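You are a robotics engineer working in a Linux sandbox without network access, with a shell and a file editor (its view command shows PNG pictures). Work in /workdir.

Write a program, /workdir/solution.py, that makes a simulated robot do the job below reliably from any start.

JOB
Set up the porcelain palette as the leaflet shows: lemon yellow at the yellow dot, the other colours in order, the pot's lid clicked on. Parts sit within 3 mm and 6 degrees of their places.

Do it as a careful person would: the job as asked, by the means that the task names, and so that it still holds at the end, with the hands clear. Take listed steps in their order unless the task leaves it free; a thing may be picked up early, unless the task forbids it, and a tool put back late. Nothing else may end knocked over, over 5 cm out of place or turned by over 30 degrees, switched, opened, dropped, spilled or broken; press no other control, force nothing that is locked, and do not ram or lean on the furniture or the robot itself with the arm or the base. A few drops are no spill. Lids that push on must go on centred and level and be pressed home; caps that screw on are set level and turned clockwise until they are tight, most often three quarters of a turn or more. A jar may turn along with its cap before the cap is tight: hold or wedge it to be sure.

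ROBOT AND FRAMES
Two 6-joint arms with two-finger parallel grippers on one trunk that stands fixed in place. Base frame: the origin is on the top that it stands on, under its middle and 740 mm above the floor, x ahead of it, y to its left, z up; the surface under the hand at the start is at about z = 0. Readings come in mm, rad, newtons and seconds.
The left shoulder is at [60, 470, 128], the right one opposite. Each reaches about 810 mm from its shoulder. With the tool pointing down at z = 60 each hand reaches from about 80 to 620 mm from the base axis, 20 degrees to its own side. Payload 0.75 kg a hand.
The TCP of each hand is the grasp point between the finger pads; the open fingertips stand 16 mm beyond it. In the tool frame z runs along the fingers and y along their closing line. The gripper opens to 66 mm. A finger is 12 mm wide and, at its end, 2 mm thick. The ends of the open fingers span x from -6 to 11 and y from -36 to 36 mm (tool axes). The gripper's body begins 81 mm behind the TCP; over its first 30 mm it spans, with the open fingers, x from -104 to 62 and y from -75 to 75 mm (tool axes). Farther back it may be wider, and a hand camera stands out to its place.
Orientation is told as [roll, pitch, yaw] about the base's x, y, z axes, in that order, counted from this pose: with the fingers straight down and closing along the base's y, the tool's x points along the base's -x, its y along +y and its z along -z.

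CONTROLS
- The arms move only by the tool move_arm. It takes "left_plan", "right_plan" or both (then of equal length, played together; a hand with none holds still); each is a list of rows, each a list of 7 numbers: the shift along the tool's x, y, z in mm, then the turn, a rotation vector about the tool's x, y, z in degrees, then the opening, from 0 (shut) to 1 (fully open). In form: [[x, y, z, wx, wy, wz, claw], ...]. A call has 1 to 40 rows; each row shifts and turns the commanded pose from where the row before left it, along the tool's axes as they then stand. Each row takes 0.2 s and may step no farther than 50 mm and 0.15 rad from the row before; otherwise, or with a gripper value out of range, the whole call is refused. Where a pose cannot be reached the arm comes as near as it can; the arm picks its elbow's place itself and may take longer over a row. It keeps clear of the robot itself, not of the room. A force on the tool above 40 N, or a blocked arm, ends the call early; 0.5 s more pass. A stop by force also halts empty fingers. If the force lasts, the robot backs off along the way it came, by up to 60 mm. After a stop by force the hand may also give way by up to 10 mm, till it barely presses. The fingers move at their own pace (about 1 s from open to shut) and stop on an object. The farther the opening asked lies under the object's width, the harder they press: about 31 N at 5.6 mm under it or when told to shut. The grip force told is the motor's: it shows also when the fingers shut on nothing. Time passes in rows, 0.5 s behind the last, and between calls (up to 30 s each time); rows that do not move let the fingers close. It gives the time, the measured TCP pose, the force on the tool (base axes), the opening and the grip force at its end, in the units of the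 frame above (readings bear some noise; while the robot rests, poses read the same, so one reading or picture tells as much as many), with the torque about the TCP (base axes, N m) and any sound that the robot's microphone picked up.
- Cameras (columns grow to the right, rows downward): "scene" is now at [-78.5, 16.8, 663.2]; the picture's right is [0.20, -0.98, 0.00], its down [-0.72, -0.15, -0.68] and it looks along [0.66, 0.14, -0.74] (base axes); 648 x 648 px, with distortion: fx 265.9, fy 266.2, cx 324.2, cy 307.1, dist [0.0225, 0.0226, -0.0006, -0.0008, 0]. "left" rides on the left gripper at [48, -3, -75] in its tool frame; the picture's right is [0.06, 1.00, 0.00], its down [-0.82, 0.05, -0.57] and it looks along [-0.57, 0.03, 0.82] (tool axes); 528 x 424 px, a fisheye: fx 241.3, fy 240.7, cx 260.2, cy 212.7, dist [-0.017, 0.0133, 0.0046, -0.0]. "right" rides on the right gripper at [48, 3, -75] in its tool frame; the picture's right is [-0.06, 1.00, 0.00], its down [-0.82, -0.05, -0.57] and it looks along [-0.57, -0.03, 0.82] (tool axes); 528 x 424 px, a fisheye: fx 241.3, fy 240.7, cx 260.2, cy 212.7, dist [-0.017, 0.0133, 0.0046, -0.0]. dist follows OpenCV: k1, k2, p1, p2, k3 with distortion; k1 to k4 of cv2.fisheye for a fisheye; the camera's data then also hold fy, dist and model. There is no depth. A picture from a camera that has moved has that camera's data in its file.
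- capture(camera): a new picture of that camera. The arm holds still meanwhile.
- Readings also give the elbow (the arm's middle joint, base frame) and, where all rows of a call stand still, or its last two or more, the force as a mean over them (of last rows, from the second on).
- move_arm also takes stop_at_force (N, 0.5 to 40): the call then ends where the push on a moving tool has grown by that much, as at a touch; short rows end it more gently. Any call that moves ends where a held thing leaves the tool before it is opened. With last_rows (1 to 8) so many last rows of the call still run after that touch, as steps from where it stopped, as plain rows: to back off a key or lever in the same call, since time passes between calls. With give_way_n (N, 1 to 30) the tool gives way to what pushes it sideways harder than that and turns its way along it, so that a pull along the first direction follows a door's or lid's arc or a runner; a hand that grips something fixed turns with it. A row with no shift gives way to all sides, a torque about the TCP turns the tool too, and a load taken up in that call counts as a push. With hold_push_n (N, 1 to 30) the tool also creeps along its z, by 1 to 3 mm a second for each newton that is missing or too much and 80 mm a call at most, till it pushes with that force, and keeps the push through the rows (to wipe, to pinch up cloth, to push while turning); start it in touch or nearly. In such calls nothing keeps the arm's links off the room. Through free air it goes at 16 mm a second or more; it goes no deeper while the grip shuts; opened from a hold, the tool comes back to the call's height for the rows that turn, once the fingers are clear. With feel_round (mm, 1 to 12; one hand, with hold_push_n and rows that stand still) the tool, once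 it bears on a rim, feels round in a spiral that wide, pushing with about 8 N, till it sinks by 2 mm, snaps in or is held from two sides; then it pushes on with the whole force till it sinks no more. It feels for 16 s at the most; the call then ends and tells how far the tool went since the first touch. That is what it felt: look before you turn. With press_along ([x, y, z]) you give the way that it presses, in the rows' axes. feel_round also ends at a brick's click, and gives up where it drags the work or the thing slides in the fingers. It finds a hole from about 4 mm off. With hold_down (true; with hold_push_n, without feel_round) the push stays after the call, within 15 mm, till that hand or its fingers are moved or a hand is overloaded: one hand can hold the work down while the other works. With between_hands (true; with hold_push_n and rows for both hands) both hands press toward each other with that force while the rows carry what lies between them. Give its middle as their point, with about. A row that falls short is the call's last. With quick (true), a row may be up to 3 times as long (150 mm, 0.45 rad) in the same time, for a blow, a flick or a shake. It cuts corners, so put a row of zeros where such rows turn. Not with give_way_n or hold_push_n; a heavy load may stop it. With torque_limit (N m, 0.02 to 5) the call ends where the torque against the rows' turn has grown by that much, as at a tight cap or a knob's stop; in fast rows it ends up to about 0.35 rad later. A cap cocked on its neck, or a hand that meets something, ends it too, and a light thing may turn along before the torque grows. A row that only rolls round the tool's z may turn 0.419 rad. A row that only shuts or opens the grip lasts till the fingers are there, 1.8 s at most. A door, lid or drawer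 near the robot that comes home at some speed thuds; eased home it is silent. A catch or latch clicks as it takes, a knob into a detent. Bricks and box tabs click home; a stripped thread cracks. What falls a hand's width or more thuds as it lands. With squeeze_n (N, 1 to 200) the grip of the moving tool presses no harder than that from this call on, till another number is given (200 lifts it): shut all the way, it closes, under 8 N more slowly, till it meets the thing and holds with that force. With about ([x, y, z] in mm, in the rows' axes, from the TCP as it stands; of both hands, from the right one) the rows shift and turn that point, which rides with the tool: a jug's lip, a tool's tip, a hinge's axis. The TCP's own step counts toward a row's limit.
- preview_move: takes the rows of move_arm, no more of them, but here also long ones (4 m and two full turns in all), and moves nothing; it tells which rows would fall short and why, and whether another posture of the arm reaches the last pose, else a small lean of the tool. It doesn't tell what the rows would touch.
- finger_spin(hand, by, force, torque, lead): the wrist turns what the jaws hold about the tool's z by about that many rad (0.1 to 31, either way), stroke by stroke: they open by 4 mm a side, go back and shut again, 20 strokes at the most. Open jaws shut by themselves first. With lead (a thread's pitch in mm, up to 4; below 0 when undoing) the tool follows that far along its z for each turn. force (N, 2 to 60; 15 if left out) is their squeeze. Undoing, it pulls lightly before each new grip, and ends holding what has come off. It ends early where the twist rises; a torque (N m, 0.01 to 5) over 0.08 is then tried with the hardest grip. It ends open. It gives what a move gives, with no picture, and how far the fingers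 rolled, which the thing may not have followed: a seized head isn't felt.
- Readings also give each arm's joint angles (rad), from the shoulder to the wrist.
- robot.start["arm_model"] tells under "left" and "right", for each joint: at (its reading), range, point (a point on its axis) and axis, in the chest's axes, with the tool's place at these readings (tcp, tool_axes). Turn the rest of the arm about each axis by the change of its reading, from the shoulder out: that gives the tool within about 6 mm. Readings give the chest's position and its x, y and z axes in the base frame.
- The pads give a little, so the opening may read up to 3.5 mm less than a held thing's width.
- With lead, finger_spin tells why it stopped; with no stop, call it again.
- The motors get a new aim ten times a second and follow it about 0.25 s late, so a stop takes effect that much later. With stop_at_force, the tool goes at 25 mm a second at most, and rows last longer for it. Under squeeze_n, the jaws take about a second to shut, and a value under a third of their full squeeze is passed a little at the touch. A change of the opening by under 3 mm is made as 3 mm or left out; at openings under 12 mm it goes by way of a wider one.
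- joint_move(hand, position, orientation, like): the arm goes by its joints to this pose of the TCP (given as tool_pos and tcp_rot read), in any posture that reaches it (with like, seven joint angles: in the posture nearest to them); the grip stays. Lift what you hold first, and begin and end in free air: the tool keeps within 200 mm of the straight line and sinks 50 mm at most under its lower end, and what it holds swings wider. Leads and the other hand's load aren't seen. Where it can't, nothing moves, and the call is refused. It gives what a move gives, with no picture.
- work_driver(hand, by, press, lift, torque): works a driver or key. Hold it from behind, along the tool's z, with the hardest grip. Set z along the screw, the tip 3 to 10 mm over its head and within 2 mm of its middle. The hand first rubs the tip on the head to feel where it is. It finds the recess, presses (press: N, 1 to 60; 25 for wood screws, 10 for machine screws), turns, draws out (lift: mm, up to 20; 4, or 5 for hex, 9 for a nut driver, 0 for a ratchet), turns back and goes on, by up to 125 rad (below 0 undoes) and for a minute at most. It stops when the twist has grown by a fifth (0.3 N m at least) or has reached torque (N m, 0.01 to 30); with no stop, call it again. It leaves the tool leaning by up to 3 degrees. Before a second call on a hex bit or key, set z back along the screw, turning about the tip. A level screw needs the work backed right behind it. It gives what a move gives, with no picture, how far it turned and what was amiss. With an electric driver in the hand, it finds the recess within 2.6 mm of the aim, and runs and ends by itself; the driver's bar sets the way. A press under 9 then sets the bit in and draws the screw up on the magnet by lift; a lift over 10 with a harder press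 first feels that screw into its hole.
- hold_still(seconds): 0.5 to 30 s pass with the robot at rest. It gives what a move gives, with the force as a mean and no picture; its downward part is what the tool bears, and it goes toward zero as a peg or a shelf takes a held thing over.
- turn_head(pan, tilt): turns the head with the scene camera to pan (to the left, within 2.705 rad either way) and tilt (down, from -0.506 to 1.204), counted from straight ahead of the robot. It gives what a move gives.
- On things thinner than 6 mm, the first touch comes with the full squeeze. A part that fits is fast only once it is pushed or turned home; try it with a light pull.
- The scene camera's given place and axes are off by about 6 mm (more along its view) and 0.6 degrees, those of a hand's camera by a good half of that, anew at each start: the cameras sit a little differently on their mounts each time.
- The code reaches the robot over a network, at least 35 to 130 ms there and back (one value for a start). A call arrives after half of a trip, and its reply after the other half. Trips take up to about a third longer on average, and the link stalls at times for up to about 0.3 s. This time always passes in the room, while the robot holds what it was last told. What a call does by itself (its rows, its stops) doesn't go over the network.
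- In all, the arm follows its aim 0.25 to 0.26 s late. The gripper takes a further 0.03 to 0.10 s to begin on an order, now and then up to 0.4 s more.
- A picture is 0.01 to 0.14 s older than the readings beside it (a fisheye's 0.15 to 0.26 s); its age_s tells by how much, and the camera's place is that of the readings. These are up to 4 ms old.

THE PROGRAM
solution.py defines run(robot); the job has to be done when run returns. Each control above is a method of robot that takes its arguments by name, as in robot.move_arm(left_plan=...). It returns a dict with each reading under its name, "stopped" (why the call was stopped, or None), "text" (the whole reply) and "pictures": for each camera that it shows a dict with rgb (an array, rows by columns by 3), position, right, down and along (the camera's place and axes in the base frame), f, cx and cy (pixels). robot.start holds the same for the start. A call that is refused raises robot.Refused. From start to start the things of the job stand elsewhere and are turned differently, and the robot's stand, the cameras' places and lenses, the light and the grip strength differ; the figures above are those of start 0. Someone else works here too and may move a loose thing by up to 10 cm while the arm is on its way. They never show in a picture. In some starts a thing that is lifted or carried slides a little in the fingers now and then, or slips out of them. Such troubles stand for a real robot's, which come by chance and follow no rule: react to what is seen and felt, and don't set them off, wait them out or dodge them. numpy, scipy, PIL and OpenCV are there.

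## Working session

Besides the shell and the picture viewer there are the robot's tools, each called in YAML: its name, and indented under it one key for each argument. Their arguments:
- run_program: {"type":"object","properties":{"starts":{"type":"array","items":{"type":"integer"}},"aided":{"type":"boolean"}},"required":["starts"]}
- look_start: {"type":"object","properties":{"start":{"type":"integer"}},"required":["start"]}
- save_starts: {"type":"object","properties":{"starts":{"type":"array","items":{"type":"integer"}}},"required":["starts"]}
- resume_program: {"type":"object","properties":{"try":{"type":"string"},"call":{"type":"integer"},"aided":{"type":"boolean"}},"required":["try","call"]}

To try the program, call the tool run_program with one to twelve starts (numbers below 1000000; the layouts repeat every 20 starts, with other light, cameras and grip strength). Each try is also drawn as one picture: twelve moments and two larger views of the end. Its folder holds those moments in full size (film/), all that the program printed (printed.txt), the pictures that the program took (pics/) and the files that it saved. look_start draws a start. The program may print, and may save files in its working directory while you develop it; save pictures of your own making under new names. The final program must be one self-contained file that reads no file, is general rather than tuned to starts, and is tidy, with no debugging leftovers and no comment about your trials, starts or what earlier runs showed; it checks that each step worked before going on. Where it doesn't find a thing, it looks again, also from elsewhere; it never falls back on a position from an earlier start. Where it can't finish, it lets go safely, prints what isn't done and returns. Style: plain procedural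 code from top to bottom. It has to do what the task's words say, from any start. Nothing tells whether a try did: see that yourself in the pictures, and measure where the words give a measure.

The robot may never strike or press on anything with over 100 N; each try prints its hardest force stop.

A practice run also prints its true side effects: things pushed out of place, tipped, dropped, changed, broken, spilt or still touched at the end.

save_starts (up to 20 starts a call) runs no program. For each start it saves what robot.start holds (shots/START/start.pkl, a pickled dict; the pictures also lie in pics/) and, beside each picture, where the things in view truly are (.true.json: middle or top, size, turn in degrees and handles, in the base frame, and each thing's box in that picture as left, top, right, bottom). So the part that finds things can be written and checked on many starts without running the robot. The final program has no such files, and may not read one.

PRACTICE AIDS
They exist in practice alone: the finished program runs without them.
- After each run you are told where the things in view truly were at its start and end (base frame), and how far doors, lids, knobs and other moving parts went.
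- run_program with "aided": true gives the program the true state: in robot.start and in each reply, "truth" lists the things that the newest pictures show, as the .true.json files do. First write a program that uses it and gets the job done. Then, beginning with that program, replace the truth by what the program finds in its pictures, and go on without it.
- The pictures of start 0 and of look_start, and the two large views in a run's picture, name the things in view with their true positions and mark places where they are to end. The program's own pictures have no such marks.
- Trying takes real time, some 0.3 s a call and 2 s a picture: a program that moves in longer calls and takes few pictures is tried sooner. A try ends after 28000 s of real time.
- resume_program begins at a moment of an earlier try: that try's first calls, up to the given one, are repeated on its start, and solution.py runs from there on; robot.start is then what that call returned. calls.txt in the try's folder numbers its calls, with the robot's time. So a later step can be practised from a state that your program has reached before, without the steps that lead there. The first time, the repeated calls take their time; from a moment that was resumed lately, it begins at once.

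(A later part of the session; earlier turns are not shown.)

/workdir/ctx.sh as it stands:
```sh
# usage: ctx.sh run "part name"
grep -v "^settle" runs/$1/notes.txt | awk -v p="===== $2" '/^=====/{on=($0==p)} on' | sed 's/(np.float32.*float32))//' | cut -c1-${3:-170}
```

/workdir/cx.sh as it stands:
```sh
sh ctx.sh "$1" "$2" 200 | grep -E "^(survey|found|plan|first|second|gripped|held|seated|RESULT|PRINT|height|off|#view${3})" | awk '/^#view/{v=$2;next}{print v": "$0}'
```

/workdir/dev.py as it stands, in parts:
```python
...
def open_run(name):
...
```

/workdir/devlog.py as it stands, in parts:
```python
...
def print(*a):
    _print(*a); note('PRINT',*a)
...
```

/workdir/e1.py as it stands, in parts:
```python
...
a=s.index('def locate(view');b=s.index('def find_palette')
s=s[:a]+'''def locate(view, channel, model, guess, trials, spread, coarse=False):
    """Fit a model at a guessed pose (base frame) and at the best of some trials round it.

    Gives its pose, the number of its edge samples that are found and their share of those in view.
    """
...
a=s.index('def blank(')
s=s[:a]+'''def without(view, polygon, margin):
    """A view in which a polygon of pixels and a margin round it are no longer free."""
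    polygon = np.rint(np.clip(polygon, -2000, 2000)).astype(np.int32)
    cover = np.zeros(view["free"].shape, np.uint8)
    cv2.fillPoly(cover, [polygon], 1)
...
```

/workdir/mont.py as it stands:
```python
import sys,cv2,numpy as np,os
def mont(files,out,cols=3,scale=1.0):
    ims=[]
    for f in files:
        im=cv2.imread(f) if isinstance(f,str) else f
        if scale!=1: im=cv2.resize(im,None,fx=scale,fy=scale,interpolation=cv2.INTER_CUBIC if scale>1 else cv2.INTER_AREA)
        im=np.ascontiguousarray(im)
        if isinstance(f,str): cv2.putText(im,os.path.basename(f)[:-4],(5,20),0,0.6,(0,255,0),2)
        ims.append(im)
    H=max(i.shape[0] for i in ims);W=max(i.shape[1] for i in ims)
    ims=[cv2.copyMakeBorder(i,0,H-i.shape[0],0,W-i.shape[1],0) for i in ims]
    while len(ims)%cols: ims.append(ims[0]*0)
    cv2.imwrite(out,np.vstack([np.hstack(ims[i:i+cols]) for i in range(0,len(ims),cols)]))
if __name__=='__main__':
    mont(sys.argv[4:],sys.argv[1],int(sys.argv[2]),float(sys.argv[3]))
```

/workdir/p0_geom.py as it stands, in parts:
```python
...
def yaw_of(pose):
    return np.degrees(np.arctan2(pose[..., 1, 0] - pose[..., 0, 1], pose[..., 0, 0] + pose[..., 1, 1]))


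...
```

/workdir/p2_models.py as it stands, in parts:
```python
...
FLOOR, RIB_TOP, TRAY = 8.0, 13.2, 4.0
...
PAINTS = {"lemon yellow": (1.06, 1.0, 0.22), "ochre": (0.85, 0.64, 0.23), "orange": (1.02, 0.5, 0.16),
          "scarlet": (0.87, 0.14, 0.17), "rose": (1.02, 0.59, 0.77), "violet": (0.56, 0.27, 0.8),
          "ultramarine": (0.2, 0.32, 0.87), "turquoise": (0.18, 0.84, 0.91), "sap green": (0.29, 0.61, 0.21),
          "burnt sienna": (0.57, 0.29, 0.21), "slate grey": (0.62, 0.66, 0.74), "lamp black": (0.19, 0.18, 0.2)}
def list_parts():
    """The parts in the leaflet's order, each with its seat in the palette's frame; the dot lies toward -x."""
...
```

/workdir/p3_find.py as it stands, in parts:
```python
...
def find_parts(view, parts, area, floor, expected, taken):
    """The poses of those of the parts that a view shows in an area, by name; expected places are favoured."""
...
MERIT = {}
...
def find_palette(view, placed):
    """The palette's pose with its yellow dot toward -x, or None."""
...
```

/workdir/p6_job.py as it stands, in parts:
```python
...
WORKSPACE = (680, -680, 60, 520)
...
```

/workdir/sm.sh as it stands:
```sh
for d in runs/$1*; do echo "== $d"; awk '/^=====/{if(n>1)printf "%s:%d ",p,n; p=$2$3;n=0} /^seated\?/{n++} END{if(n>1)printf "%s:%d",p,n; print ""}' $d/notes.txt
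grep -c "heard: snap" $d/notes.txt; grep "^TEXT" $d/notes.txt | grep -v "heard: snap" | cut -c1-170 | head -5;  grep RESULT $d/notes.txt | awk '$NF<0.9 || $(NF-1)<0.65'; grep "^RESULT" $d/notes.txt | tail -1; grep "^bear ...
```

run_program:
  starts: [17,15,24,21]

```text
start 17: the program ran to its end; ended at 1699 s after 821 calls; force stops 0; side effects: none; picture: runs/031_start17/film.png
truly, at the start (base frame, mm): porcelain palette middle [306.0, -130.0, 7.0], turned -85.0 degrees; lemon yellow paint well middle [306.0, 196.0, 14.0], turned -94.0 degrees; ochre paint well middle [254.0, -515.0, 14.0], turned -89.0 degrees; orange paint well middle [217.0, 277.0, 14.0], turned -84.0 degrees; scarlet paint well middle [342.0, -514.0, 14.0], turned 86.0 degrees; rose paint well middle [219.0, 113.0, 14.0], turned -89.0 degrees; violet paint well middle [251.0, -351.0, 14.0], turned -84.0 degrees; ultramarine paint well middle [339.0, -350.0, 14.0], turned 86.0 degrees; turquoise paint well middle [307.0, 115.0, 14.0], turned 91.0 degrees; sap green paint well middle [218.0, 195.0, 14.0], turned 96.0 degrees; burnt sienna paint well middle [252.0, -433.0, 14.0], turned 86.0 degrees; slate grey paint well middle [305.0, 278.0, 14.0], turned 91.0 degrees; lamp black paint well middle [340.0, -432.0, 14.0], turned -84.0 degrees; small mixing cup middle [393.0, 280.0, 14.0], turned -89.0 degrees; small mixing cup middle [395.0, 116.0, 14.0], turned -89.0 degrees; small mixing cup middle [427.0, -348.0, 14.0], turned -89.0 degrees
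truly, at the end (base frame, mm): porcelain palette middle [305.0, -129.0, 7.0], turned -85.0 degrees; lemon yellow paint well middle [230.0, -135.0, 18.0], turned 95.0 degrees; ochre paint well middle [237.0, -97.0, 18.0], turned 65.0 degrees; orange paint well middle [263.0, -67.0, 18.0], turned 35.0 degrees; scarlet paint well middle [300.0, -54.0, 18.0], turned 5.0 degrees; rose paint well middle [337.0, -61.0, 18.0], turned -25.0 degrees; violet paint well middle [367.0, -86.0, 18.0], turned -55.0 degrees; ultramarine paint well middle [380.0, -122.0, 18.0], turned -86.0 degrees; turquoise paint well middle [373.0, -161.0, 18.0], turned -115.0 degrees; sap green paint well middle [348.0, -190.0, 18.0], turned -144.0 degrees; burnt sienna paint well middle [312.0, -204.0, 18.0], turned -176.0 degrees; slate grey paint well middle [273.0, -197.0, 18.0], turned 155.0 degrees; lamp black paint well middle [244.0, -172.0, 18.0], turned 125.0 degrees; small mixing cup middle [397.0, -19.0, 18.0], turned -149.0 degrees; small mixing cup middle [196.0, -37.0, 18.0], turned -178.0 degrees; small mixing cup middle [414.0, -221.0, 18.0], turned -82.0 degrees
The palette is set up.

start 15: the program ran to its end; ended at 1492 s after 785 calls; force stops 0; side effects: none; picture: runs/031_start15/film.png
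truly, at the start (base frame, mm): porcelain palette middle [349.0, 79.0, 7.0], turned -85.0 degrees; lemon yellow paint well middle [315.0, 393.0, 14.0], turned -95.0 degrees; ochre paint well middle [243.0, -301.0, 14.0], turned -93.0 degrees; orange paint well middle [227.0, 475.0, 14.0], turned -85.0 degrees; scarlet paint well middle [331.0, -305.0, 14.0], turned 82.0 degrees; rose paint well middle [228.0, 311.0, 14.0], turned -90.0 degrees; violet paint well middle [251.0, -137.0, 14.0], turned -88.0 degrees; ultramarine paint well middle [339.0, -141.0, 14.0], turned 82.0 degrees; turquoise paint well middle [316.0, 311.0, 14.0], turned 90.0 degrees; sap green paint well middle [227.0, 393.0, 14.0], turned 95.0 degrees; burnt sienna paint well middle [247.0, -219.0, 14.0], turned 82.0 degrees; slate grey paint well middle [315.0, 475.0, 14.0], turned 90.0 degrees; lamp black paint well middle [335.0, -223.0, 14.0], turned -88.0 degrees; small mixing cup middle [403.0, 475.0, 14.0], turned -90.0 degrees; small mixing cup middle [404.0, 311.0, 14.0], turned -90.0 degrees; small mixing cup middle [427.0, -146.0, 14.0], turned -93.0 degrees
truly, at the end (base frame, mm): porcelain palette middle [348.0, 79.0, 7.0], turned -85.0 degrees; lemon yellow paint well middle [273.0, 74.0, 18.0], turned 95.0 degrees; ochre paint well middle [280.0, 112.0, 18.0], turned 65.0 degrees; orange paint well middle [305.0, 141.0, 18.0], turned 34.0 degrees; scarlet paint well middle [342.0, 154.0, 18.0], turned 4.0 degrees; rose paint well middle [381.0, 147.0, 18.0], turned -25.0 degrees; violet paint well middle [410.0, 123.0, 18.0], turned -55.0 degrees; ultramarine paint well middle [424.0, 85.0, 18.0], turned -85.0 degrees; turquoise paint well middle [416.0, 47.0, 18.0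], turned -115.0 degrees; sap green paint well middle [392.0, 17.0, 18.0], turned -145.0 degrees; burnt sienna paint well middle [355.0, 4.0, 18.0], turned -175.0 degrees; slate grey paint well middle [316.0, 12.0, 18.0], turned 155.0 degrees; lamp black paint well middle [287.0, 36.0, 18.0], turned 125.0 degrees; small mixing cup middle [441.0, 188.0, 18.0], turned -5.0 degrees; small mixing cup middle [239.0, 172.0, 18.0], turned -91.0 degrees; small mixing cup middle [456.0, -14.0, 18.0], turned -26.0 degrees
lemon yellow: not clearly seen
cup 1: does not sit in its place
The palette is set up.

start 24: the program ran to its end; ended at 1419 s after 736 calls; force stops 0; side effects: none; picture: runs/031_start24/film.png
truly, at the start (base frame, mm): porcelain palette middle [331.0, -127.0, 7.0], turned -90.0 degrees; lemon yellow paint well middle [314.0, 187.0, 14.0], turned -91.0 degrees; ochre paint well middle [254.0, -515.0, 14.0], turned -88.0 degrees; orange paint well middle [220.0, 263.0, 14.0], turned -81.0 degrees; scarlet paint well middle [342.0, -511.0, 14.0], turned 87.0 degrees; rose paint well middle [232.0, 99.0, 14.0], turned -86.0 degrees; violet paint well middle [248.0, -351.0, 14.0], turned -83.0 degrees; ultramarine paint well middle [336.0, -348.0, 14.0], turned 87.0 degrees; turquoise paint well middle [320.0, 106.0, 14.0], turned 94.0 degrees; sap green paint well middle [226.0, 181.0, 14.0], turned 99.0 degrees; burnt sienna paint well middle [251.0, -433.0, 14.0], turned 87.0 degrees; slate grey paint well middle [308.0, 269.0, 14.0], turned 94.0 degrees; lamp black paint well middle [339.0, -429.0, 14.0], turned -83.0 degrees; small mixing cup middle [396.0, 276.0, 14.0], turned -86.0 degrees; small mixing cup middle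 [408.0, 112.0, 14.0], turned -86.0 degrees; small mixing cup middle [424.0, -344.0, 14.0], turned -88.0 degrees
truly, at the end (base frame, mm): porcelain palette middle [331.0, -127.0, 7.0], turned -90.0 degrees; lemon yellow paint well middle [256.0, -127.0, 18.0], turned 90.0 degrees; ochre paint well middle [266.0, -90.0, 18.0], turned 59.0 degrees; orange paint well middle [293.0, -62.0, 18.0], turned 30.0 degrees; scarlet paint well middle [332.0, -52.0, 18.0], turned 0.0 degrees; rose paint well middle [369.0, -63.0, 18.0], turned -30.0 degrees; violet paint well middle [396.0, -90.0, 18.0], turned -60.0 degrees; ultramarine paint well middle [406.0, -127.0, 18.0], turned -90.0 degrees; turquoise paint well middle [395.0, -165.0, 18.0], turned -120.0 degrees; sap green paint well middle [368.0, -193.0, 18.0], turned -150.0 degrees; burnt sienna paint well middle [330.0, -202.0, 18.0], turned 180.0 degrees; slate grey paint well middle [293.0, -192.0, 18.0], turned 150.0 degrees; lamp black paint well middle [266.0, -164.0, 18.0], turned 120.0 degrees; small mixing cup middle [231.0, -26.0, 18.0], turned -173.0 degrees; small mixing cup middle [432.0, -26.0, 18.0], turned -146.0 degrees; small mixing cup middle [229.0, -228.0, 18.0], turned -91.0 degrees
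The palette is set up.

start 21: the program ran to its end; ended at 1719 s after 935 calls; force stops 17, the hardest at 64 N; side effects: none; picture: runs/031_start21/film.png
truly, at the start (base frame, mm): porcelain palette middle [323.0, -117.0, 7.0], turned -95.0 degrees; lemon yellow paint well middle [304.0, 207.0, 14.0], turned -88.0 degrees; ochre paint well middle [253.0, -516.0, 14.0], turned -85.0 degrees; orange paint well middle [206.0, 277.0, 14.0], turned -78.0 degrees; scarlet paint well middle [341.0, -508.0, 14.0], turned 90.0 degrees; rose paint well middle [227.0, 115.0, 14.0], turned -83.0 degrees; violet paint well middle [239.0, -352.0, 14.0], turned -80.0 degrees; ultramarine paint well middle [327.0, -345.0, 14.0], turned 90.0 degrees; turquoise paint well middle [314.0, 126.0, 14.0], turned 97.0 degrees; sap green paint well middle [216.0, 196.0, 14.0], turned 102.0 degrees; burnt sienna paint well middle [246.0, -434.0, 14.0], turned 90.0 degrees; slate grey paint well middle [293.0, 289.0, 14.0], turned 97.0 degrees; lamp black paint well middle [334.0, -426.0, 14.0], turned -80.0 degrees; small mixing cup middle [380.0, 300.0, 14.0], turned -83.0 degrees; small mixing cup middle [401.0, 137.0, 14.0], turned -83.0 degrees; small mixing cup middle [414.0, -337.0, 14.0], turned -85.0 degrees
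truly, at the end (base frame, mm): porcelain palette middle [323.0, -117.0, 7.0], turned -95.0 degrees; lemon yellow paint well middle [248.0, -110.0, 18.0], turned 85.0 degrees; ochre paint well middle [260.0, -74.0, 18.0], turned 55.0 degrees; orange paint well middle [291.0, -49.0, 18.0], turned 25.0 degrees; scarlet paint well middle [328.0, -42.0, 18.0], turned -5.0 degrees; rose paint well middle [365.0, -54.0, 18.0], turned -35.0 degrees; violet paint well middle [391.0, -85.0, 18.0], turned -64.0 degrees; ultramarine paint well middle [398.0, -122.0, 18.0], turned -94.0 degrees; turquoise paint well middle [385.0, -159.0, 18.0], turned -125.0 degrees; sap green paint well middle [356.0, -184.0, 18.0], turned -155.0 degrees; burnt sienna paint well middle [316.0, -191.0, 18.0], turned 175.0 degrees; slate grey paint well middle [280.0, -179.0, 18.0], turned 145.0 degrees; lamp black paint well middle [339.0, -429.0, 14.0], turned -78.0 degrees; small mixing cup middle [230.0, -8.0, 18.0], turned 38.0 degrees; small mixing cup middle [432.0, -25.0, 18.0], turned -139.0 degrees; small mixing cup middle [213.0, -209.0, 18.0], turned -55.0 degrees
fter the stop); the commanded pose is now the measured one
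lamp black: stopped in row 15 (left hand): the force on the tool passed its limit at 58 N (the readings are from after the stop); the commanded pose is now the measured one
lamp black: stopped in row 15 (left hand): the force on the tool passed its limit at 52 N (the readings are from after the stop); the commanded pose is now the measured one
lamp black: stopped in row 15 (left hand): the force on the tool passed its limit at 64 N (the readings are from after the stop); the commanded pose is now the measured one
lamp black: stopped in row 15 (left hand): the force on the tool passed its limit at 52 N (the readings are from after the stop); the commanded pose is now the measured one
cup 1: stopped in row 5 (left hand): the held thing left the tool; the commanded pose is now the measured one
cup 1: does not sit in its place
pot: does not sit in its place
scarlet: stopped in row 3 (right hand): the force on the tool passed its limit at 42 N (the readings are from after the stop); the commanded pose is now the measured one
lamp black: stopped in row 15 (left hand): the force on the tool passed its limit at 58 N (the readings are from after the stop); the commanded pose is now the measured one
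lamp black: stopped in row 15 (left hand): the force on the tool passed its limit at 57 N (the readings are from after the stop); the commanded pose is now the measured one
lamp black: stopped in row 15 (left hand): the force on the tool passed its limit at 60 N (the readings are from after the stop); the commanded pose is now the measured one
lamp black: stopped in row 15 (left hand): the force on the tool passed its limit at 52 N (the readings are from after the stop); the commanded pose is now the measured one
lamp black: stopped in row 15 (left hand): the force on the tool passed its limit at 57 N (the readings are from after the stop); the commanded pose is now the measured one
lamp black: stopped in row 15 (left hand): the force on the tool passed its limit at 58 N (the readings are from after the stop); the commanded pose is now the measured one
lamp black: stopped in row 15 (left hand): the force on the tool passed its limit at 59 N (the readings are from after the stop); the commanded pose is now the measured one
lamp black: stopped in row 15 (left hand): the force on the tool passed its limit at 54 N (the readings are from after the stop); the commanded pose is now the measured one
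Not done: lamp black
```

```bash
cd /workdir && sh sm.sh 031; cat runs/031_start21/printed.txt | cut -c1-200 | head -50
```

```text
== runs/031_start15
cup1:2 
1
RESULT cup 1 [-0.7 -0.4 -1.3 -2.2  0.2 -0. ] 83 0.95 0.82
RESULT cup 3 [-0.3 -0.3 -1.  -0.2  2.   0. ] 76 0.87 0.87
RESULT lid [ 0.1 -0.9 -0.4 -0.   0.  -0. ] 50 0.96 1.00
bear 5 0.00 [-0.5  0.6 -1.2] [3.73, -4.96, 5.25]
== runs/031_start17
pot:2 
1
RESULT lemon yellow [ 0.8  0.6 -0.2 -0.   0.1 -0.1] 64 0.57 1.05
RESULT lid [-0.2 -0.9 -0.5  0.  -1.   0. ] 32 0.62 0.94
RESULT lid [-0.6 -0.6 -0.5  0.   0.   0. ] 49 0.94 1.04
bear 17 0.00 [-1.6 -1.4 -2.4] [2.28, 3.14, 13.82]
== runs/031_start21
cup1:2 pot:2 
1
TEXT 128 move_arm stopped in row 12 (right hand): the held thing left the tool; the commanded pose is now the measured one ['stopped in row 12 (right hand): the held thin
TEXT 474 move_arm stopped in row 15 (left hand): the force on the tool passed its limit at 56 N (the readings are from after the stop); the commanded pose is now the meas
TEXT 481 move_arm stopped in row 15 (left hand): the force on the tool passed its limit at 49 N (the readings are from after the stop); the commanded pose is now the meas
TEXT 488 move_arm stopped in row 15 (left hand): the force on the tool passed its limit at 51 N (the readings are from after the stop); the commanded pose is now the meas
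TEXT 495 move_arm stopped in row 15 (left hand): the force on the tool passed its limit at 58 N (the readings are from after the stop); the commanded pose is now the meas
RESULT lemon yellow [ 0.3 -0.  -0.2 -0.1  0.  -0.1] 65 0.58 1.03
RESULT pot [ 1.1 -2.7  0.4 -0.5 -0.4 -0. ] 54 0.84 0.89
RESULT lid [ 0.3 -0.5 -1.5  0.  -0.   0. ] 48 0.92 0.98
bear 17 0.00 [-1.5 -0.9 -0.6] [3.75, 5.08, 16.36]
== runs/031_start24

1
RESULT lemon yellow [ 0.7  0.6  0.4  0.  -0.  -0. ] 69 0.62 1.03
RESULT lid [ 0.2  0.8 -0.3  0.   0.  -0. ] 43 0.83 1.00
bear 11 0.00 [-1.3 -0.4 -2.1] [2.27, 3.74, 9.39]
scarlet: stopped in row 12 (right hand): the held thing left the tool; the commanded pose is now the measured one
scarlet: no grip is free and within reach
scarlet: no grip is free and within reach
scarlet: no grip is free and within reach
scarlet: no grip is free and within reach
scarlet: no grip is free and within reach
scarlet: no grip is free and within reach
scarlet: no grip is free and within reach
sap green: not clearly seen
lamp black: stopped in row 15 (left hand): the force on the tool passed its limit at 56 N (the readings are from after the stop); the commanded pose is now the measured one
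lamp black: stopped in row 15 (left hand): the force on the tool passed its limit at 49 N (the readings are from after the stop); the commanded pose is now the measured one
lamp black: stopped in row 15 (left hand): the force on the tool passed its limit at 51 N (the readings are from after the stop); the commanded pose is now the measured one
lamp black: stopped in row 15 (left hand): the force on the tool passed its limit at 58 N (the readings are from after the stop); the commanded pose is now the measured one
lamp black: stopped in row 15 (left hand): the force on the tool passed its limit at 58 N (the readings are from after the stop); the commanded pose is now the measured one
lamp black: stopped in row 15 (left hand): the force on the tool passed its limit at 52 N (the readings are from after the stop); the commanded pose is now the measured one
lamp black: stopped in row 15 (left hand): the force on the tool passed its limit at 64 N (the readings are from after the stop); the commanded pose is now the measured one
lamp black: stopped in row 15 (left hand): the force on the tool passed its limit at 52 N (the readings are from after the stop); the commanded pose is now the measured one
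cup 1: stopped in row 5 (left hand): the held thing left the tool; the commanded pose is now the measured one
cup 1: does not sit in its place
pot: does not sit in its place
scarlet: stopped in row 3 (right hand): the force on the tool passed its limit at 42 N (the readings are from after the stop); the commanded pose is now the measured one
lamp black: stopped in row 15 (left hand): the force on the tool passed its limit at 58 N (the readings are from after the stop); the commanded pose is now the measured one
lamp black: stopped in row 15 (left hand): the force on the tool passed its limit at 57 N (the readings are from after the stop); the commanded pose is now the measured one
lamp black: stopped in row 15 (left hand): the force on the tool passed its limit at 60 N (the readings are from after the stop); the commanded pose is now the measured one
lamp black: stopped in row 15 (left hand): the force on the tool passed its limit at 52 N (the readings are from after the stop); the commanded pose is now the measured one
lamp black: stopped in row 15 (left hand): the force on the tool passed its limit at 57 N (the readings are from after the stop); the commanded pose is now the measured one
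lamp black: stopped in row 15 (left hand): the force on the tool passed its limit at 58 N (the readings are from after the stop); the commanded pose is now the measured one
lamp black: stopped in row 15 (left hand): the force on the tool passed its limit at 59 N (the readings are from after the stop); the commanded pose is now the measured one
lamp black: stopped in row 15 (left hand): the force on the tool passed its limit at 54 N (the readings are from after the stop); the commanded pose is now the measured one
Not done: lamp black
```

View /workdir/runs/031_start21/film.png

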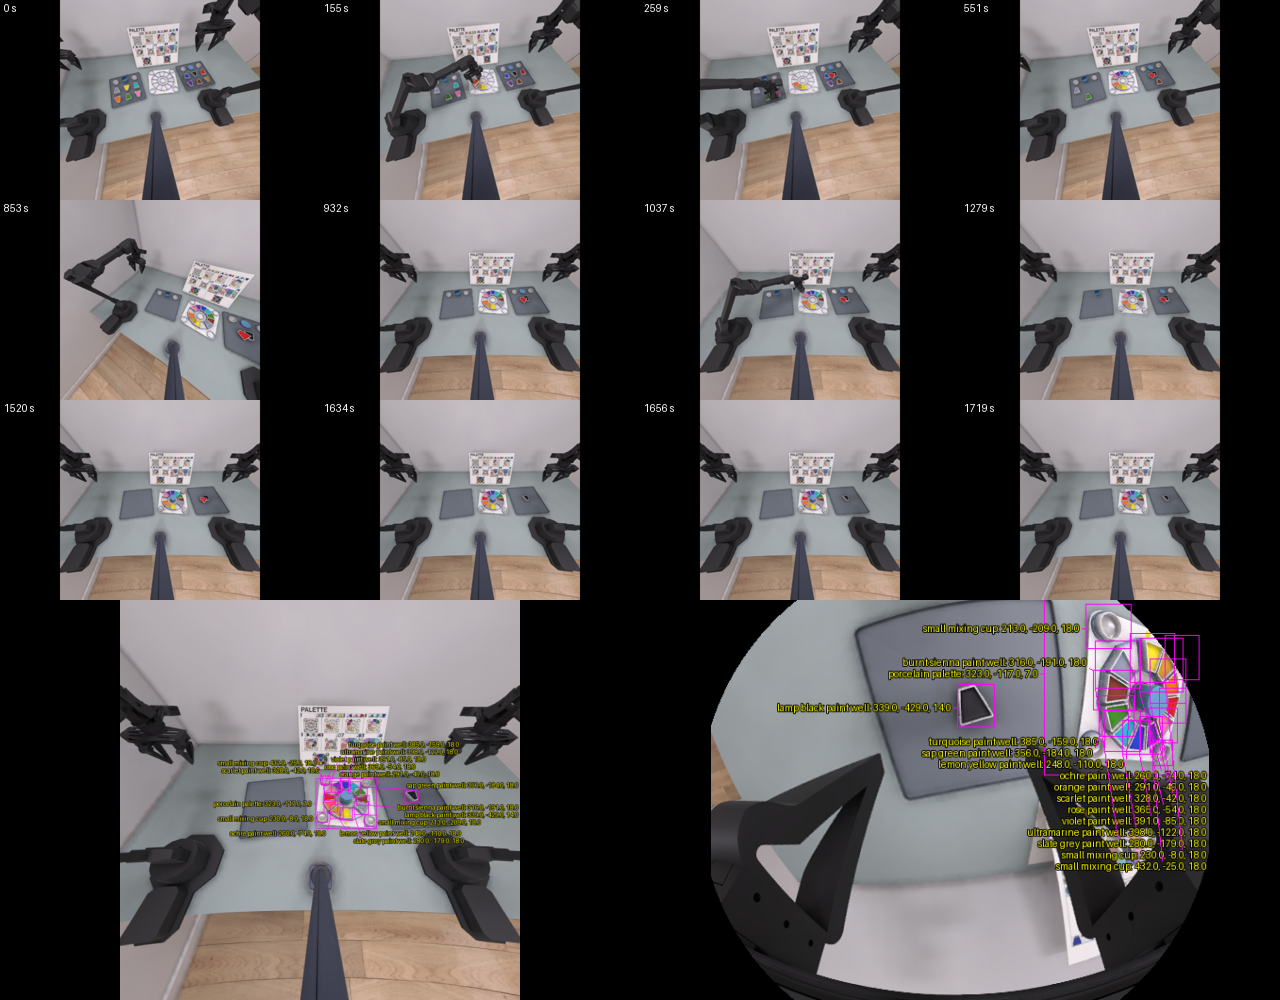

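```bash
cd /workdir && sh cx.sh 031_start21 scarlet | head -40; echo; awk '/^===== lamp/{f=1} f' runs/031_start21/notes.txt | grep -v "^settle" | head -60 | cut -c1-220; sed -n 465,482p runs/031_start21/calls.txt | cut -c1-200
```

```text
31: survey [ 320.7 -116.7] -4.70 15 15 0.88
31: plan right 1.19 True (180, -10) [326.8 -42. ] -4.70
32: found 3.38 {'scarlet': 1.21, 'burnt sienna': 0.81, 'cup 4': 1.19}
32: first [ 340.9 -513.3    5.7] [6.4 0.6 2.4] [1.1 1.5] 93.10 101 0.90
32: plan right 0.19 True (180, -10) [326.8 -42. ] -4.70
33: second [ 341.6 -510.9    5.8] [0.1 1.9] 93.53 98 0.88 30.00
33: gripped 49.00 32.80
34: held [ 1.1  0.5 -0.6 -0.6  1.   0.6] [8, 79] 0.94 49.00
34: PRINT scarlet: stopped in row 12 (right hand): the held thing left the tool; the commanded pose is now the measured one
35: survey [ 320.6 -116.7] -4.70 14 15 0.68
35: PRINT scarlet: no grip is free and within reach
36: survey [ 320.7 -116.7] -4.70 14 15 0.74
36: PRINT scarlet: no grip is free and within reach
37: survey [ 320.7 -116.7] -4.70 14 15 0.74
37: PRINT scarlet: no grip is free and within reach
38: survey [ 320.7 -116.7] -4.70 14 15 0.74
38: PRINT scarlet: no grip is free and within reach
39: survey [ 320.6 -116.7] -4.70 14 15 0.74
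39: PRINT scarlet: no grip is free and within reach
40: survey [ 320.7 -116.7] -4.70 14 15 0.74
40: PRINT scarlet: no grip is free and within reach
41: survey [ 320.6 -116.7] -4.70 14 15 0.74
41: PRINT scarlet: no grip is free and within reach
216: survey [ 319.8 -116.8] -4.57 2 2 0.77
216: plan right 1.84 True (180, 0) [325.8 -42. ] -4.57
217: found 5.02 {'scarlet': 0.84}
217: first [ 320.9 -401.   -11.3] [ -3.7  -6.3 -16.3] [-1.2  4. ] 145.60 85 0.76
217: found 15.20 {'scarlet': 0.62}
217: first [ 317.8 -393.7    7.5] [-6.9  1.   2.4] [-3.5  4.5] 146.11 79 0.71
217: found 28.00 {'scarlet': 0.42}
217: first [ 312.9 -395.1   19.7] [-11.7  -0.4  14.6] [-3.5 -0.3] -2.19 50 0.44
217: found 47.20 {}
217: first [ 323.7 -394.4   33.2] [-0.9  0.2 28.2] [-4.6 15.8] 147.50 55 0.44
217: found 5.02 {'scarlet': 0.84}
217: first [ 326.2 -399.6   -9.5] [  1.5  -4.9 -14.6] [-20.8  -5.2] 149.09 88 0.81
217: plan right 2.26 True (180, 0) [325.8 -42. ] -4.57
217: PRINT scarlet: stopped in row 3 (right hand): the force on the tool passed its limit at 42 N (the readings are from after the stop); the commanded pose is now the measured one
218: survey [ 319.9 -116.8] -4.57 2 2 0.63
218: plan right 1.85 True (0, 0) [325.8 -42. ] -4.57
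219: found 5.02 {'scarlet': 0.86}

===== lamp black
#view 124 call 462
survey [ 320.3 -116.6] -4.70 7 8 0.84
#view 125 call 465
survey [ 320.6 -118.1] -4.61 6 8 0.84
#view 126 call 468
survey [ 320.1 -116. ] -4.63 7 8 0.84
#view 127 call 471
survey [ 320.2 -117.1] -4.65 8 8 0.44
plan left 6.05 False (90, 10) [125. -80.] -30.00
TEXT 474 move_arm stopped in row 15 (left hand): the force on the tool passed its limit at 56 N (the readings are from after the stop); the commanded pose is now the measured one ['stopped in row 15 (left hand): the forc
PRINT lamp black: stopped in row 15 (left hand): the force on the tool passed its limit at 56 N (the readings are from after the stop); the commanded pose is now the measured one
#view 128 call 478
survey [ 320.3 -117.1] -4.68 8 8 0.69
plan left 6.05 False (90, 10) [125. -80.] -30.00
TEXT 481 move_arm stopped in row 15 (left hand): the force on the tool passed its limit at 49 N (the readings are from after the stop); the commanded pose is now the measured one ['stopped in row 15 (left hand): the forc
PRINT lamp black: stopped in row 15 (left hand): the force on the tool passed its limit at 49 N (the readings are from after the stop); the commanded pose is now the measured one
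#view 129 call 485
survey [ 320.2 -117.2] -4.67 8 8 0.69
plan left 6.05 False (90, 10) [125. -80.] -30.00
TEXT 488 move_arm stopped in row 15 (left hand): the force on the tool passed its limit at 51 N (the readings are from after the stop); the commanded pose is now the measured one ['stopped in row 15 (left hand): the forc
PRINT lamp black: stopped in row 15 (left hand): the force on the tool passed its limit at 51 N (the readings are from after the stop); the commanded pose is now the measured one
#view 130 call 492
survey [ 320.2 -117.1] -4.66 8 8 0.69
plan left 5.99 False (90, 10) [125. -80.] -30.00
TEXT 495 move_arm stopped in row 15 (left hand): the force on the tool passed its limit at 58 N (the readings are from after the stop); the commanded pose is now the measured one ['stopped in row 15 (left hand): the forc
PRINT lamp black: stopped in row 15 (left hand): the force on the tool passed its limit at 58 N (the readings are from after the stop); the commanded pose is now the measured one
#view 131 call 499
survey [ 320.2 -117.1] -4.67 8 8 0.70
plan left 5.99 False (90, 10) [125. -80.] -30.00
TEXT 502 move_arm stopped in row 15 (left hand): the force on the tool passed its limit at 58 N (the readings are from after the stop); the commanded pose is now the measured one ['stopped in row 15 (left hand): the forc
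PRINT lamp black: stopped in row 15 (left hand): the force on the tool passed its limit at 58 N (the readings are from after the stop); the commanded pose is now the measured one
#view 132 call 506
survey [ 320.2 -117.1] -4.65 8 8 0.70
plan left 5.99 False (90, 10) [125. -80.] -30.00
TEXT 509 move_arm stopped in row 15 (left hand): the force on the tool passed its limit at 52 N (the readings are from after the stop); the commanded pose is now the measured one ['stopped in row 15 (left hand): the forc
PRINT lamp black: stopped in row 15 (left hand): the force on the tool passed its limit at 52 N (the readings are from after the stop); the commanded pose is now the measured one
#view 133 call 513
survey [ 320.1 -117.1] -4.67 8 8 0.70
plan left 5.99 False (90, 10) [125. -80.] -30.00
TEXT 516 move_arm stopped in row 15 (left hand): the force on the tool passed its limit at 64 N (the readings are from after the stop); the commanded pose is now the measured one ['stopped in row 15 (left hand): the forc
PRINT lamp black: stopped in row 15 (left hand): the force on the tool passed its limit at 64 N (the readings are from after the stop); the commanded pose is now the measured one
#view 134 call 520
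survey [ 320.2 -117.1] -4.66 8 8 0.71
plan left 5.99 False (90, 10) [125. -80.] -30.00
TEXT 523 move_arm stopped in row 15 (left hand): the force on the tool passed its limit at 52 N (the readings are from after the stop); the commanded pose is now the measured one ['stopped in row 15 (left hand): the forc
PRINT lamp black: stopped in row 15 (left hand): the force on the tool passed its limit at 52 N (the readings are from after the stop); the commanded pose is now the measured one
===== cup 1
#view 135 call 527
survey [ 320.3 -117.2] -4.68 8 8 1.03
plan left 2.07 True (0, -28) [429.1 -24.8] -64.68
#view 136 call 531
found 6.28 {'pot': 0.77, 'cup 1': 1.0}
first [402.6 138.7   3. ] [-1.3 -2.6 -3.3] [-0.   0.7] -0.00 104 1.00
plan left 1.07 True (0, -28) [429.1 -24.8] -64.68
#view 137 call 535
second [403.3 139.2   4.1] [0.1 0.8] -0.00 88 0.85 26.83
gripped 42.10 33.50
#view 138 call 539
held [ 1.2  0.3 -0.1  0.  -1.4  0. ] [35, 59] 0.77 42.10
465 853.1 s capture
466 858.0 s turn_head
467 859.0 s hold_still
468 859.1 s capture
469 863.6 s turn_head
470 864.7 s hold_still
471 864.7 s capture
472 868.1 s preview_move
473 868.2 s preview_move
474 871.6 s move_arm
475 872.8 s move_arm
476 875.4 s move_arm
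477 876.2 s joint_move
478 876.3 s capture
479 879.6 s preview_move
480 879.7 s preview_move
481 883.1 s move_arm
482 884.2 s move_arm
```

```bash
cd /workdir && cat dev.py; cat ctx.sh; ls runs/031_start21 runs/031_start21/film | head -40
```

```text
import json,pickle,glob,sys,os,time
from mont import mont
for f in sorted(glob.glob('/workdir/p[0-9]_*.py')): exec(compile(open(f).read(),f,'exec'))
np.set_printoptions(precision=2,suppress=True,linewidth=170)
def load(path):
    c=json.load(open(path+'.json')); c['rgb']=cv2.imread(path+'.png')[:,:,::-1].copy(); return c
def draw(v,uv,s=3,col=(0,0,255),im=None,r=5):
    if im is None: im=cv2.resize(np.clip(v['rgb'],0,255).astype(np.uint8)[:,:,::-1],None,fx=s,fy=s,interpolation=cv2.INTER_CUBIC)
    for p in uv: cv2.circle(im,tuple(np.round(((p+.5)*s-.5)*4).astype(int)),r,col,-1,cv2.LINE_AA,2)
    return im
def geofit(items,model,g,free,reach=2,rounds=3,least=2.):
    """items: [view,channel,pose,freemask]; refines geometry g and poses."""
    from scipy.optimize import least_squares
    for _ in range(rounds):
        M=[]
        for it in items:
            v,ch,T=it[:3];eye=inv(T)[:3,3];E=model(g,eye,it);uv,n=edge_pixels(v,T,E);d,ok=seek_edges(ch,uv,n,E[:,6],reach);ok=ok!=0;ok&=is_free(it[3],uv);M.append((eye,ok,uv+n*d[:,None],n))
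        def r1(gg,it,m,x): return (((project(it[0],carry(it[2]@twist(x),model(gg,m[0],it)[:,:3]))-m[2])*m[3]).sum(1))[m[1]]
        X=np.zeros((len(items),6))
        for k in range(6):
            H=np.eye(len(free))*1e-3;b=np.zeros(len(free));keep=[]
            for it,m,x in zip(items,M,X):
                r=r1(g,it,m,x);w=1/(1+(r/(reach/4))**2)
                A=np.array([(r1(g,it,m,x+e*1e-3)-r)/1e-3 for e in np.eye(6)]).T
                B=np.array([(r1({**g,f:g[f]+1e-3},it,m,x)-r)/1e-3 for f in free]).T
                pri=np.diag(1/np.array(it[4],float)**2); x0=untwist(inv(it[5])@it[2]@twist(x))
                Hi=inv(A.T@(A*w[:,None])+pri);C=A.T@(B*w[:,None]);a=A.T@(w*r)+pri@x0
                H+=B.T@(B*w[:,None])-C.T@Hi@C;b+=B.T@(w*r)-C.T@Hi@a;keep.append((Hi,C,a,r))
            dg=-np.linalg.solve(H,b)
            for f,d in zip(free,dg): g[f]+=d
            for x,(Hi,C,a,r) in zip(X,keep): x-=Hi@(a+C@dg)
        for it,x in zip(items,X): it[2]=it[2]@twist(x)
    r=np.concatenate([k[3] for k in keep])
    print({k:round(float(x),2) for k,x in g.items()},'med',np.median(abs(r)).round(3),'n',len(r),'sd',np.sqrt(np.diag(inv(H)))*.3)
def locate0(v,ch,model,T,span,spread,blur,step=1.5,yaws=(-4,0,4),free=None,thin=1):
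    r=np.arange(-span,span+.1,step)
    G=best_guesses(v,ch,model(inv(T)[:3,3])[::thin],[T@flat(a,b,0,c) for a in r for b in r for c in yaws],blur,5,free)
    return max((fit_edges(v,ch,model,p,spread,(7,5,4,3,2,2),free) for p in G),key=lambda f:f[1])
def view_of(l,base):
    v=make_view(base); v['rgb']=l[5].astype(np.float32); v['pose']=l[2]@l[3]
    for side in(-1,1): v['free']=blank(v,v['free'],carry(inv(l[3]),finger_outline(l[4],side)),4)
    return v
def crop(v,uv,s=3,half=80,r=4):
    c=np.clip(uv.mean(0).astype(int),half,(v['rgb'].shape[1]-half,v['rgb'].shape[0]-half))
    return draw(v,uv,s,r=r)[(c[1]-half)*s:(c[1]+half)*s,(c[0]-half)*s:(c[0]+half)*s]
def note(*a): pass
def open_run(name):
    d=glob.glob(f'/workdir/runs/{name}*')[0]; L=pickle.load(open(d+'/log.pkl','rb'))
    files=[f for f in sorted(glob.glob(d+'/pics/*.png'),key=lambda f:int(os.path.basename(f).split('_')[0])) if not os.path.basename(f).startswith('000')]
    V=[l[1] for l in L if l[0]=='view'];H={l[1]:l for l in L if l[0]=='hand'}
    assert len(V)==len(files),(len(V),len(files))
    def view(i):
        v=make_view(dict(V[i],rgb=cv2.imread(files[i])[:,:,::-1]))
        if i in H:
            _,_,name,read,mount,width=H[i];v['pose']=read@mount;v['read']=read;v['mount']=mount;v['width']=width
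            v=without_fingers(v,mount,width)
        return v
    return L,view
def show(L,view,ids,s=2,half=110,cols=4,pal=False,out='v/a.png'):
    ims=[]
    for i in ids:
        v=view(i);uv=[]
        for l in L:
            if l[0]=='part' and l[1]==i:
                T=inv(v['pose'])@l[4][0];uv.append(edge_pixels(v,T,part_edges(l[2],inv(T)[:3,3],False))[0])
        if half and uv: im=crop(v,np.vstack(uv),s,half,3)
        else: im=cv2.resize(draw(v,np.vstack(uv) if uv else [],1,r=2),None,fx=s*(2*half/528 if half else 1),fy=s*(2*half/528 if half else 1))
        im=np.ascontiguousarray(im);cv2.putText(im,str(i),(5,20),0,.7,(0,255,0),2);ims.append(im)
    mont(ims,out,cols)

def show2(items,s=3,half=75,cols=4,out='v/a.png',which=-1,gain=True):
    """items: (run, view id); overlays the chosen logged part fit; green = on an edge"""
    ims=[];cache={}
    for it in items:
        r,i=it[:2]
        if r not in cache: cache[r]=open_run(r)
        L,view=cache[r];v=view(i);ls=[l for l in L if l[0]=='part' and l[1]==i]
        l=ls[it[2] if len(it)>2 else which];T=inv(v['pose'])@l[4][0];E=part_edges(l[2],inv(T)[:3,3],False);uv,n=edge_pixels(v,T,E)
        d,ok=seek_edges(channel_of(l[2],v['rgb']),uv,n,E[:,6],2);ok=ok!=0;ok&=abs(d)<.9;fr=is_free(v,uv)
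        im=draw(v,uv[ok&fr],s,(0,255,0),r=4);im=draw(v,uv[~ok&fr],s,(0,0,255),im,r=4)
        c=np.clip(uv.mean(0).astype(int),half,(v['rgb'].shape[1]-half,v['rgb'].shape[0]-half))
        im=np.ascontiguousarray(im[(c[1]-half)*s:(c[1]+half)*s,(c[0]-half)*s:(c[0]+half)*s]);cv2.putText(im,f'{r} {i}',(5,20),0,.6,(0,255,0),2);ims.append(im)
    mont(ims,out,cols)

_RUNS={}
def view_at(o):
    if o['run'] not in _RUNS: _RUNS[o['run']]=open_run(o['run'])
    return _RUNS[o['run']][1](o['id'])
def overlay(v,kind,pose,edges,s=3,half=80,label='',ch=None):
    T=inv(v['pose'])@pose;uv,n=edge_pixels(v,T,edges);fr=is_free(v,uv)
    im=draw(v,uv[fr],s,(0,255,0),r=4)
    c=np.clip(uv.mean(0).astype(int),half,(v['rgb'].shape[1]-half,v['rgb'].shape[0]-half))
    im=np.ascontiguousarray(im[(c[1]-half)*s:(c[1]+half)*s,(c[0]-half)*s:(c[0]+half)*s]);cv2.putText(im,label,(5,20),0,.6,(0,255,0),2);return im

def showpal(items,out='v/a.png',s=1.5,cols=3):
    ims=[]
    for r,i in items:
        v=view_at(dict(run=r,id=i));L=_RUNS[r][0];l=[l for l in L if l[0]=='palette' and l[1]==i][-1]
        placed=[p for p in list_parts() if p['name'] in l[2]];T=inv(v['pose'])@l[4][0];E=palette_edges(placed,inv(T)[:3,3])
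        uv,n=edge_pixels(v,T,E);d,ok=seek_edges(v['rgb'].min(2),uv,n,E[:,6],2);ok=(ok!=0)&(abs(d)<.9);fr=is_free(v,uv)
        im=draw(v,uv[ok&fr],s,(0,255,0),r=5);im=draw(v,uv[~ok&fr],s,(0,0,255),im,r=5);cv2.putText(im,f'{r} {i}',(5,20),0,.6,(0,255,0),2);ims.append(im)
    mont(ims,out,cols)
# usage: ctx.sh run "part name"
grep -v "^settle" runs/$1/notes.txt | awk -v p="===== $2" '/^=====/{on=($0==p)} on' | sed 's/(np.float32.*float32))//' | cut -c1-${3:-170}
runs/031_start21:
calls.txt
film
film.png
log.pkl
notes.txt
pics
printed.txt
solution.py

runs/031_start21/film:
00_0s.png
01_155s.png
02_259s.png
03_551s.png
04_853s.png
05_932s.png
06_1037s.png
07_1279s.png
08_1520s.png
09_1634s.png
10_1656s.png
11_1719s.png
```

```bash
cd /workdir && cat > t58.py <<'E'
from dev import *
L,view=open_run('031_start21')
ims=[]
for i in (124,127,128,217):
    v=view(i); ims.append(cv2.resize(np.clip(v['rgb'],0,255).astype(np.uint8)[:,:,::-1],(800,800 if v['rgb'].shape[0]>500 else 642)))
ims[-1]=np.vstack([ims[-1],np.zeros((158,800,3),np.uint8)])
mont(ims,'v/a.png',2)
parts=list_parts()
for i in (124,127,128):
    v=view(i); pl=[p for p in parts if p['name'] in list(PAINTS)[:11] and p['name']!='scarlet']
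    pal=find_palette(v,pl)
    f=find_parts(v,[p for p in parts if p not in pl],WORKSPACE,TRAY,{},[pal@p['seat'] for p in pl])
    print(i,{k:(x[:2,3].tolist(),round(float(yaw_of(x))),round(float(MERIT[k]),2)) for k,x in f.items()})
E
sed -i 's/if p not in pl\]/if all(p is not q for q in pl)]/' t58.py; python t58.py
```

```text
124 {'scarlet': ([312.0, -394.0], -108, 0.63), 'lamp black': ([90.0, -654.0], -96, 0.49), 'lid': ([420.0, -420.0], 0, 1.04), 'pot': ([374.0, 212.0], 0, 0.72), 'cup 1': ([402.0, 138.0], 0, 0.87), 'cup 2': ([414.0, -338.0], 0, 0.86), 'cup 3': ([378.0, 302.0], 0, 0.82), 'cup 4': ([428.0, -502.0], 0, 0.79)}
127 {'scarlet': ([314.0, -396.0], 36, 0.68), 'lamp black': ([78.0, 618.0], -12, 0.59), 'lid': ([420.0, -420.0], 0, 1.02), 'pot': ([376.0, 214.0], 0, 0.74), 'cup 1': ([400.0, 138.0], 0, 0.93), 'cup 2': ([412.0, -338.0], 0, 0.89), 'cup 3': ([380.0, 302.0], 0, 0.87), 'cup 4': ([426.0, -500.0], 0, 0.81)}
128 {'scarlet': ([314.0, -396.0], 36, 0.68), 'lamp black': ([78.0, 620.0], -12, 0.59), 'lid': ([420.0, -420.0], 0, 1.02), 'pot': ([376.0, 214.0], 0, 0.73), 'cup 1': ([400.0, 138.0], 0, 0.93), 'cup 2': ([412.0, -338.0], 0, 0.89), 'cup 3': ([380.0, 302.0], 0, 0.87), 'cup 4': ([428.0, -502.0], 0, 0.8)}
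```

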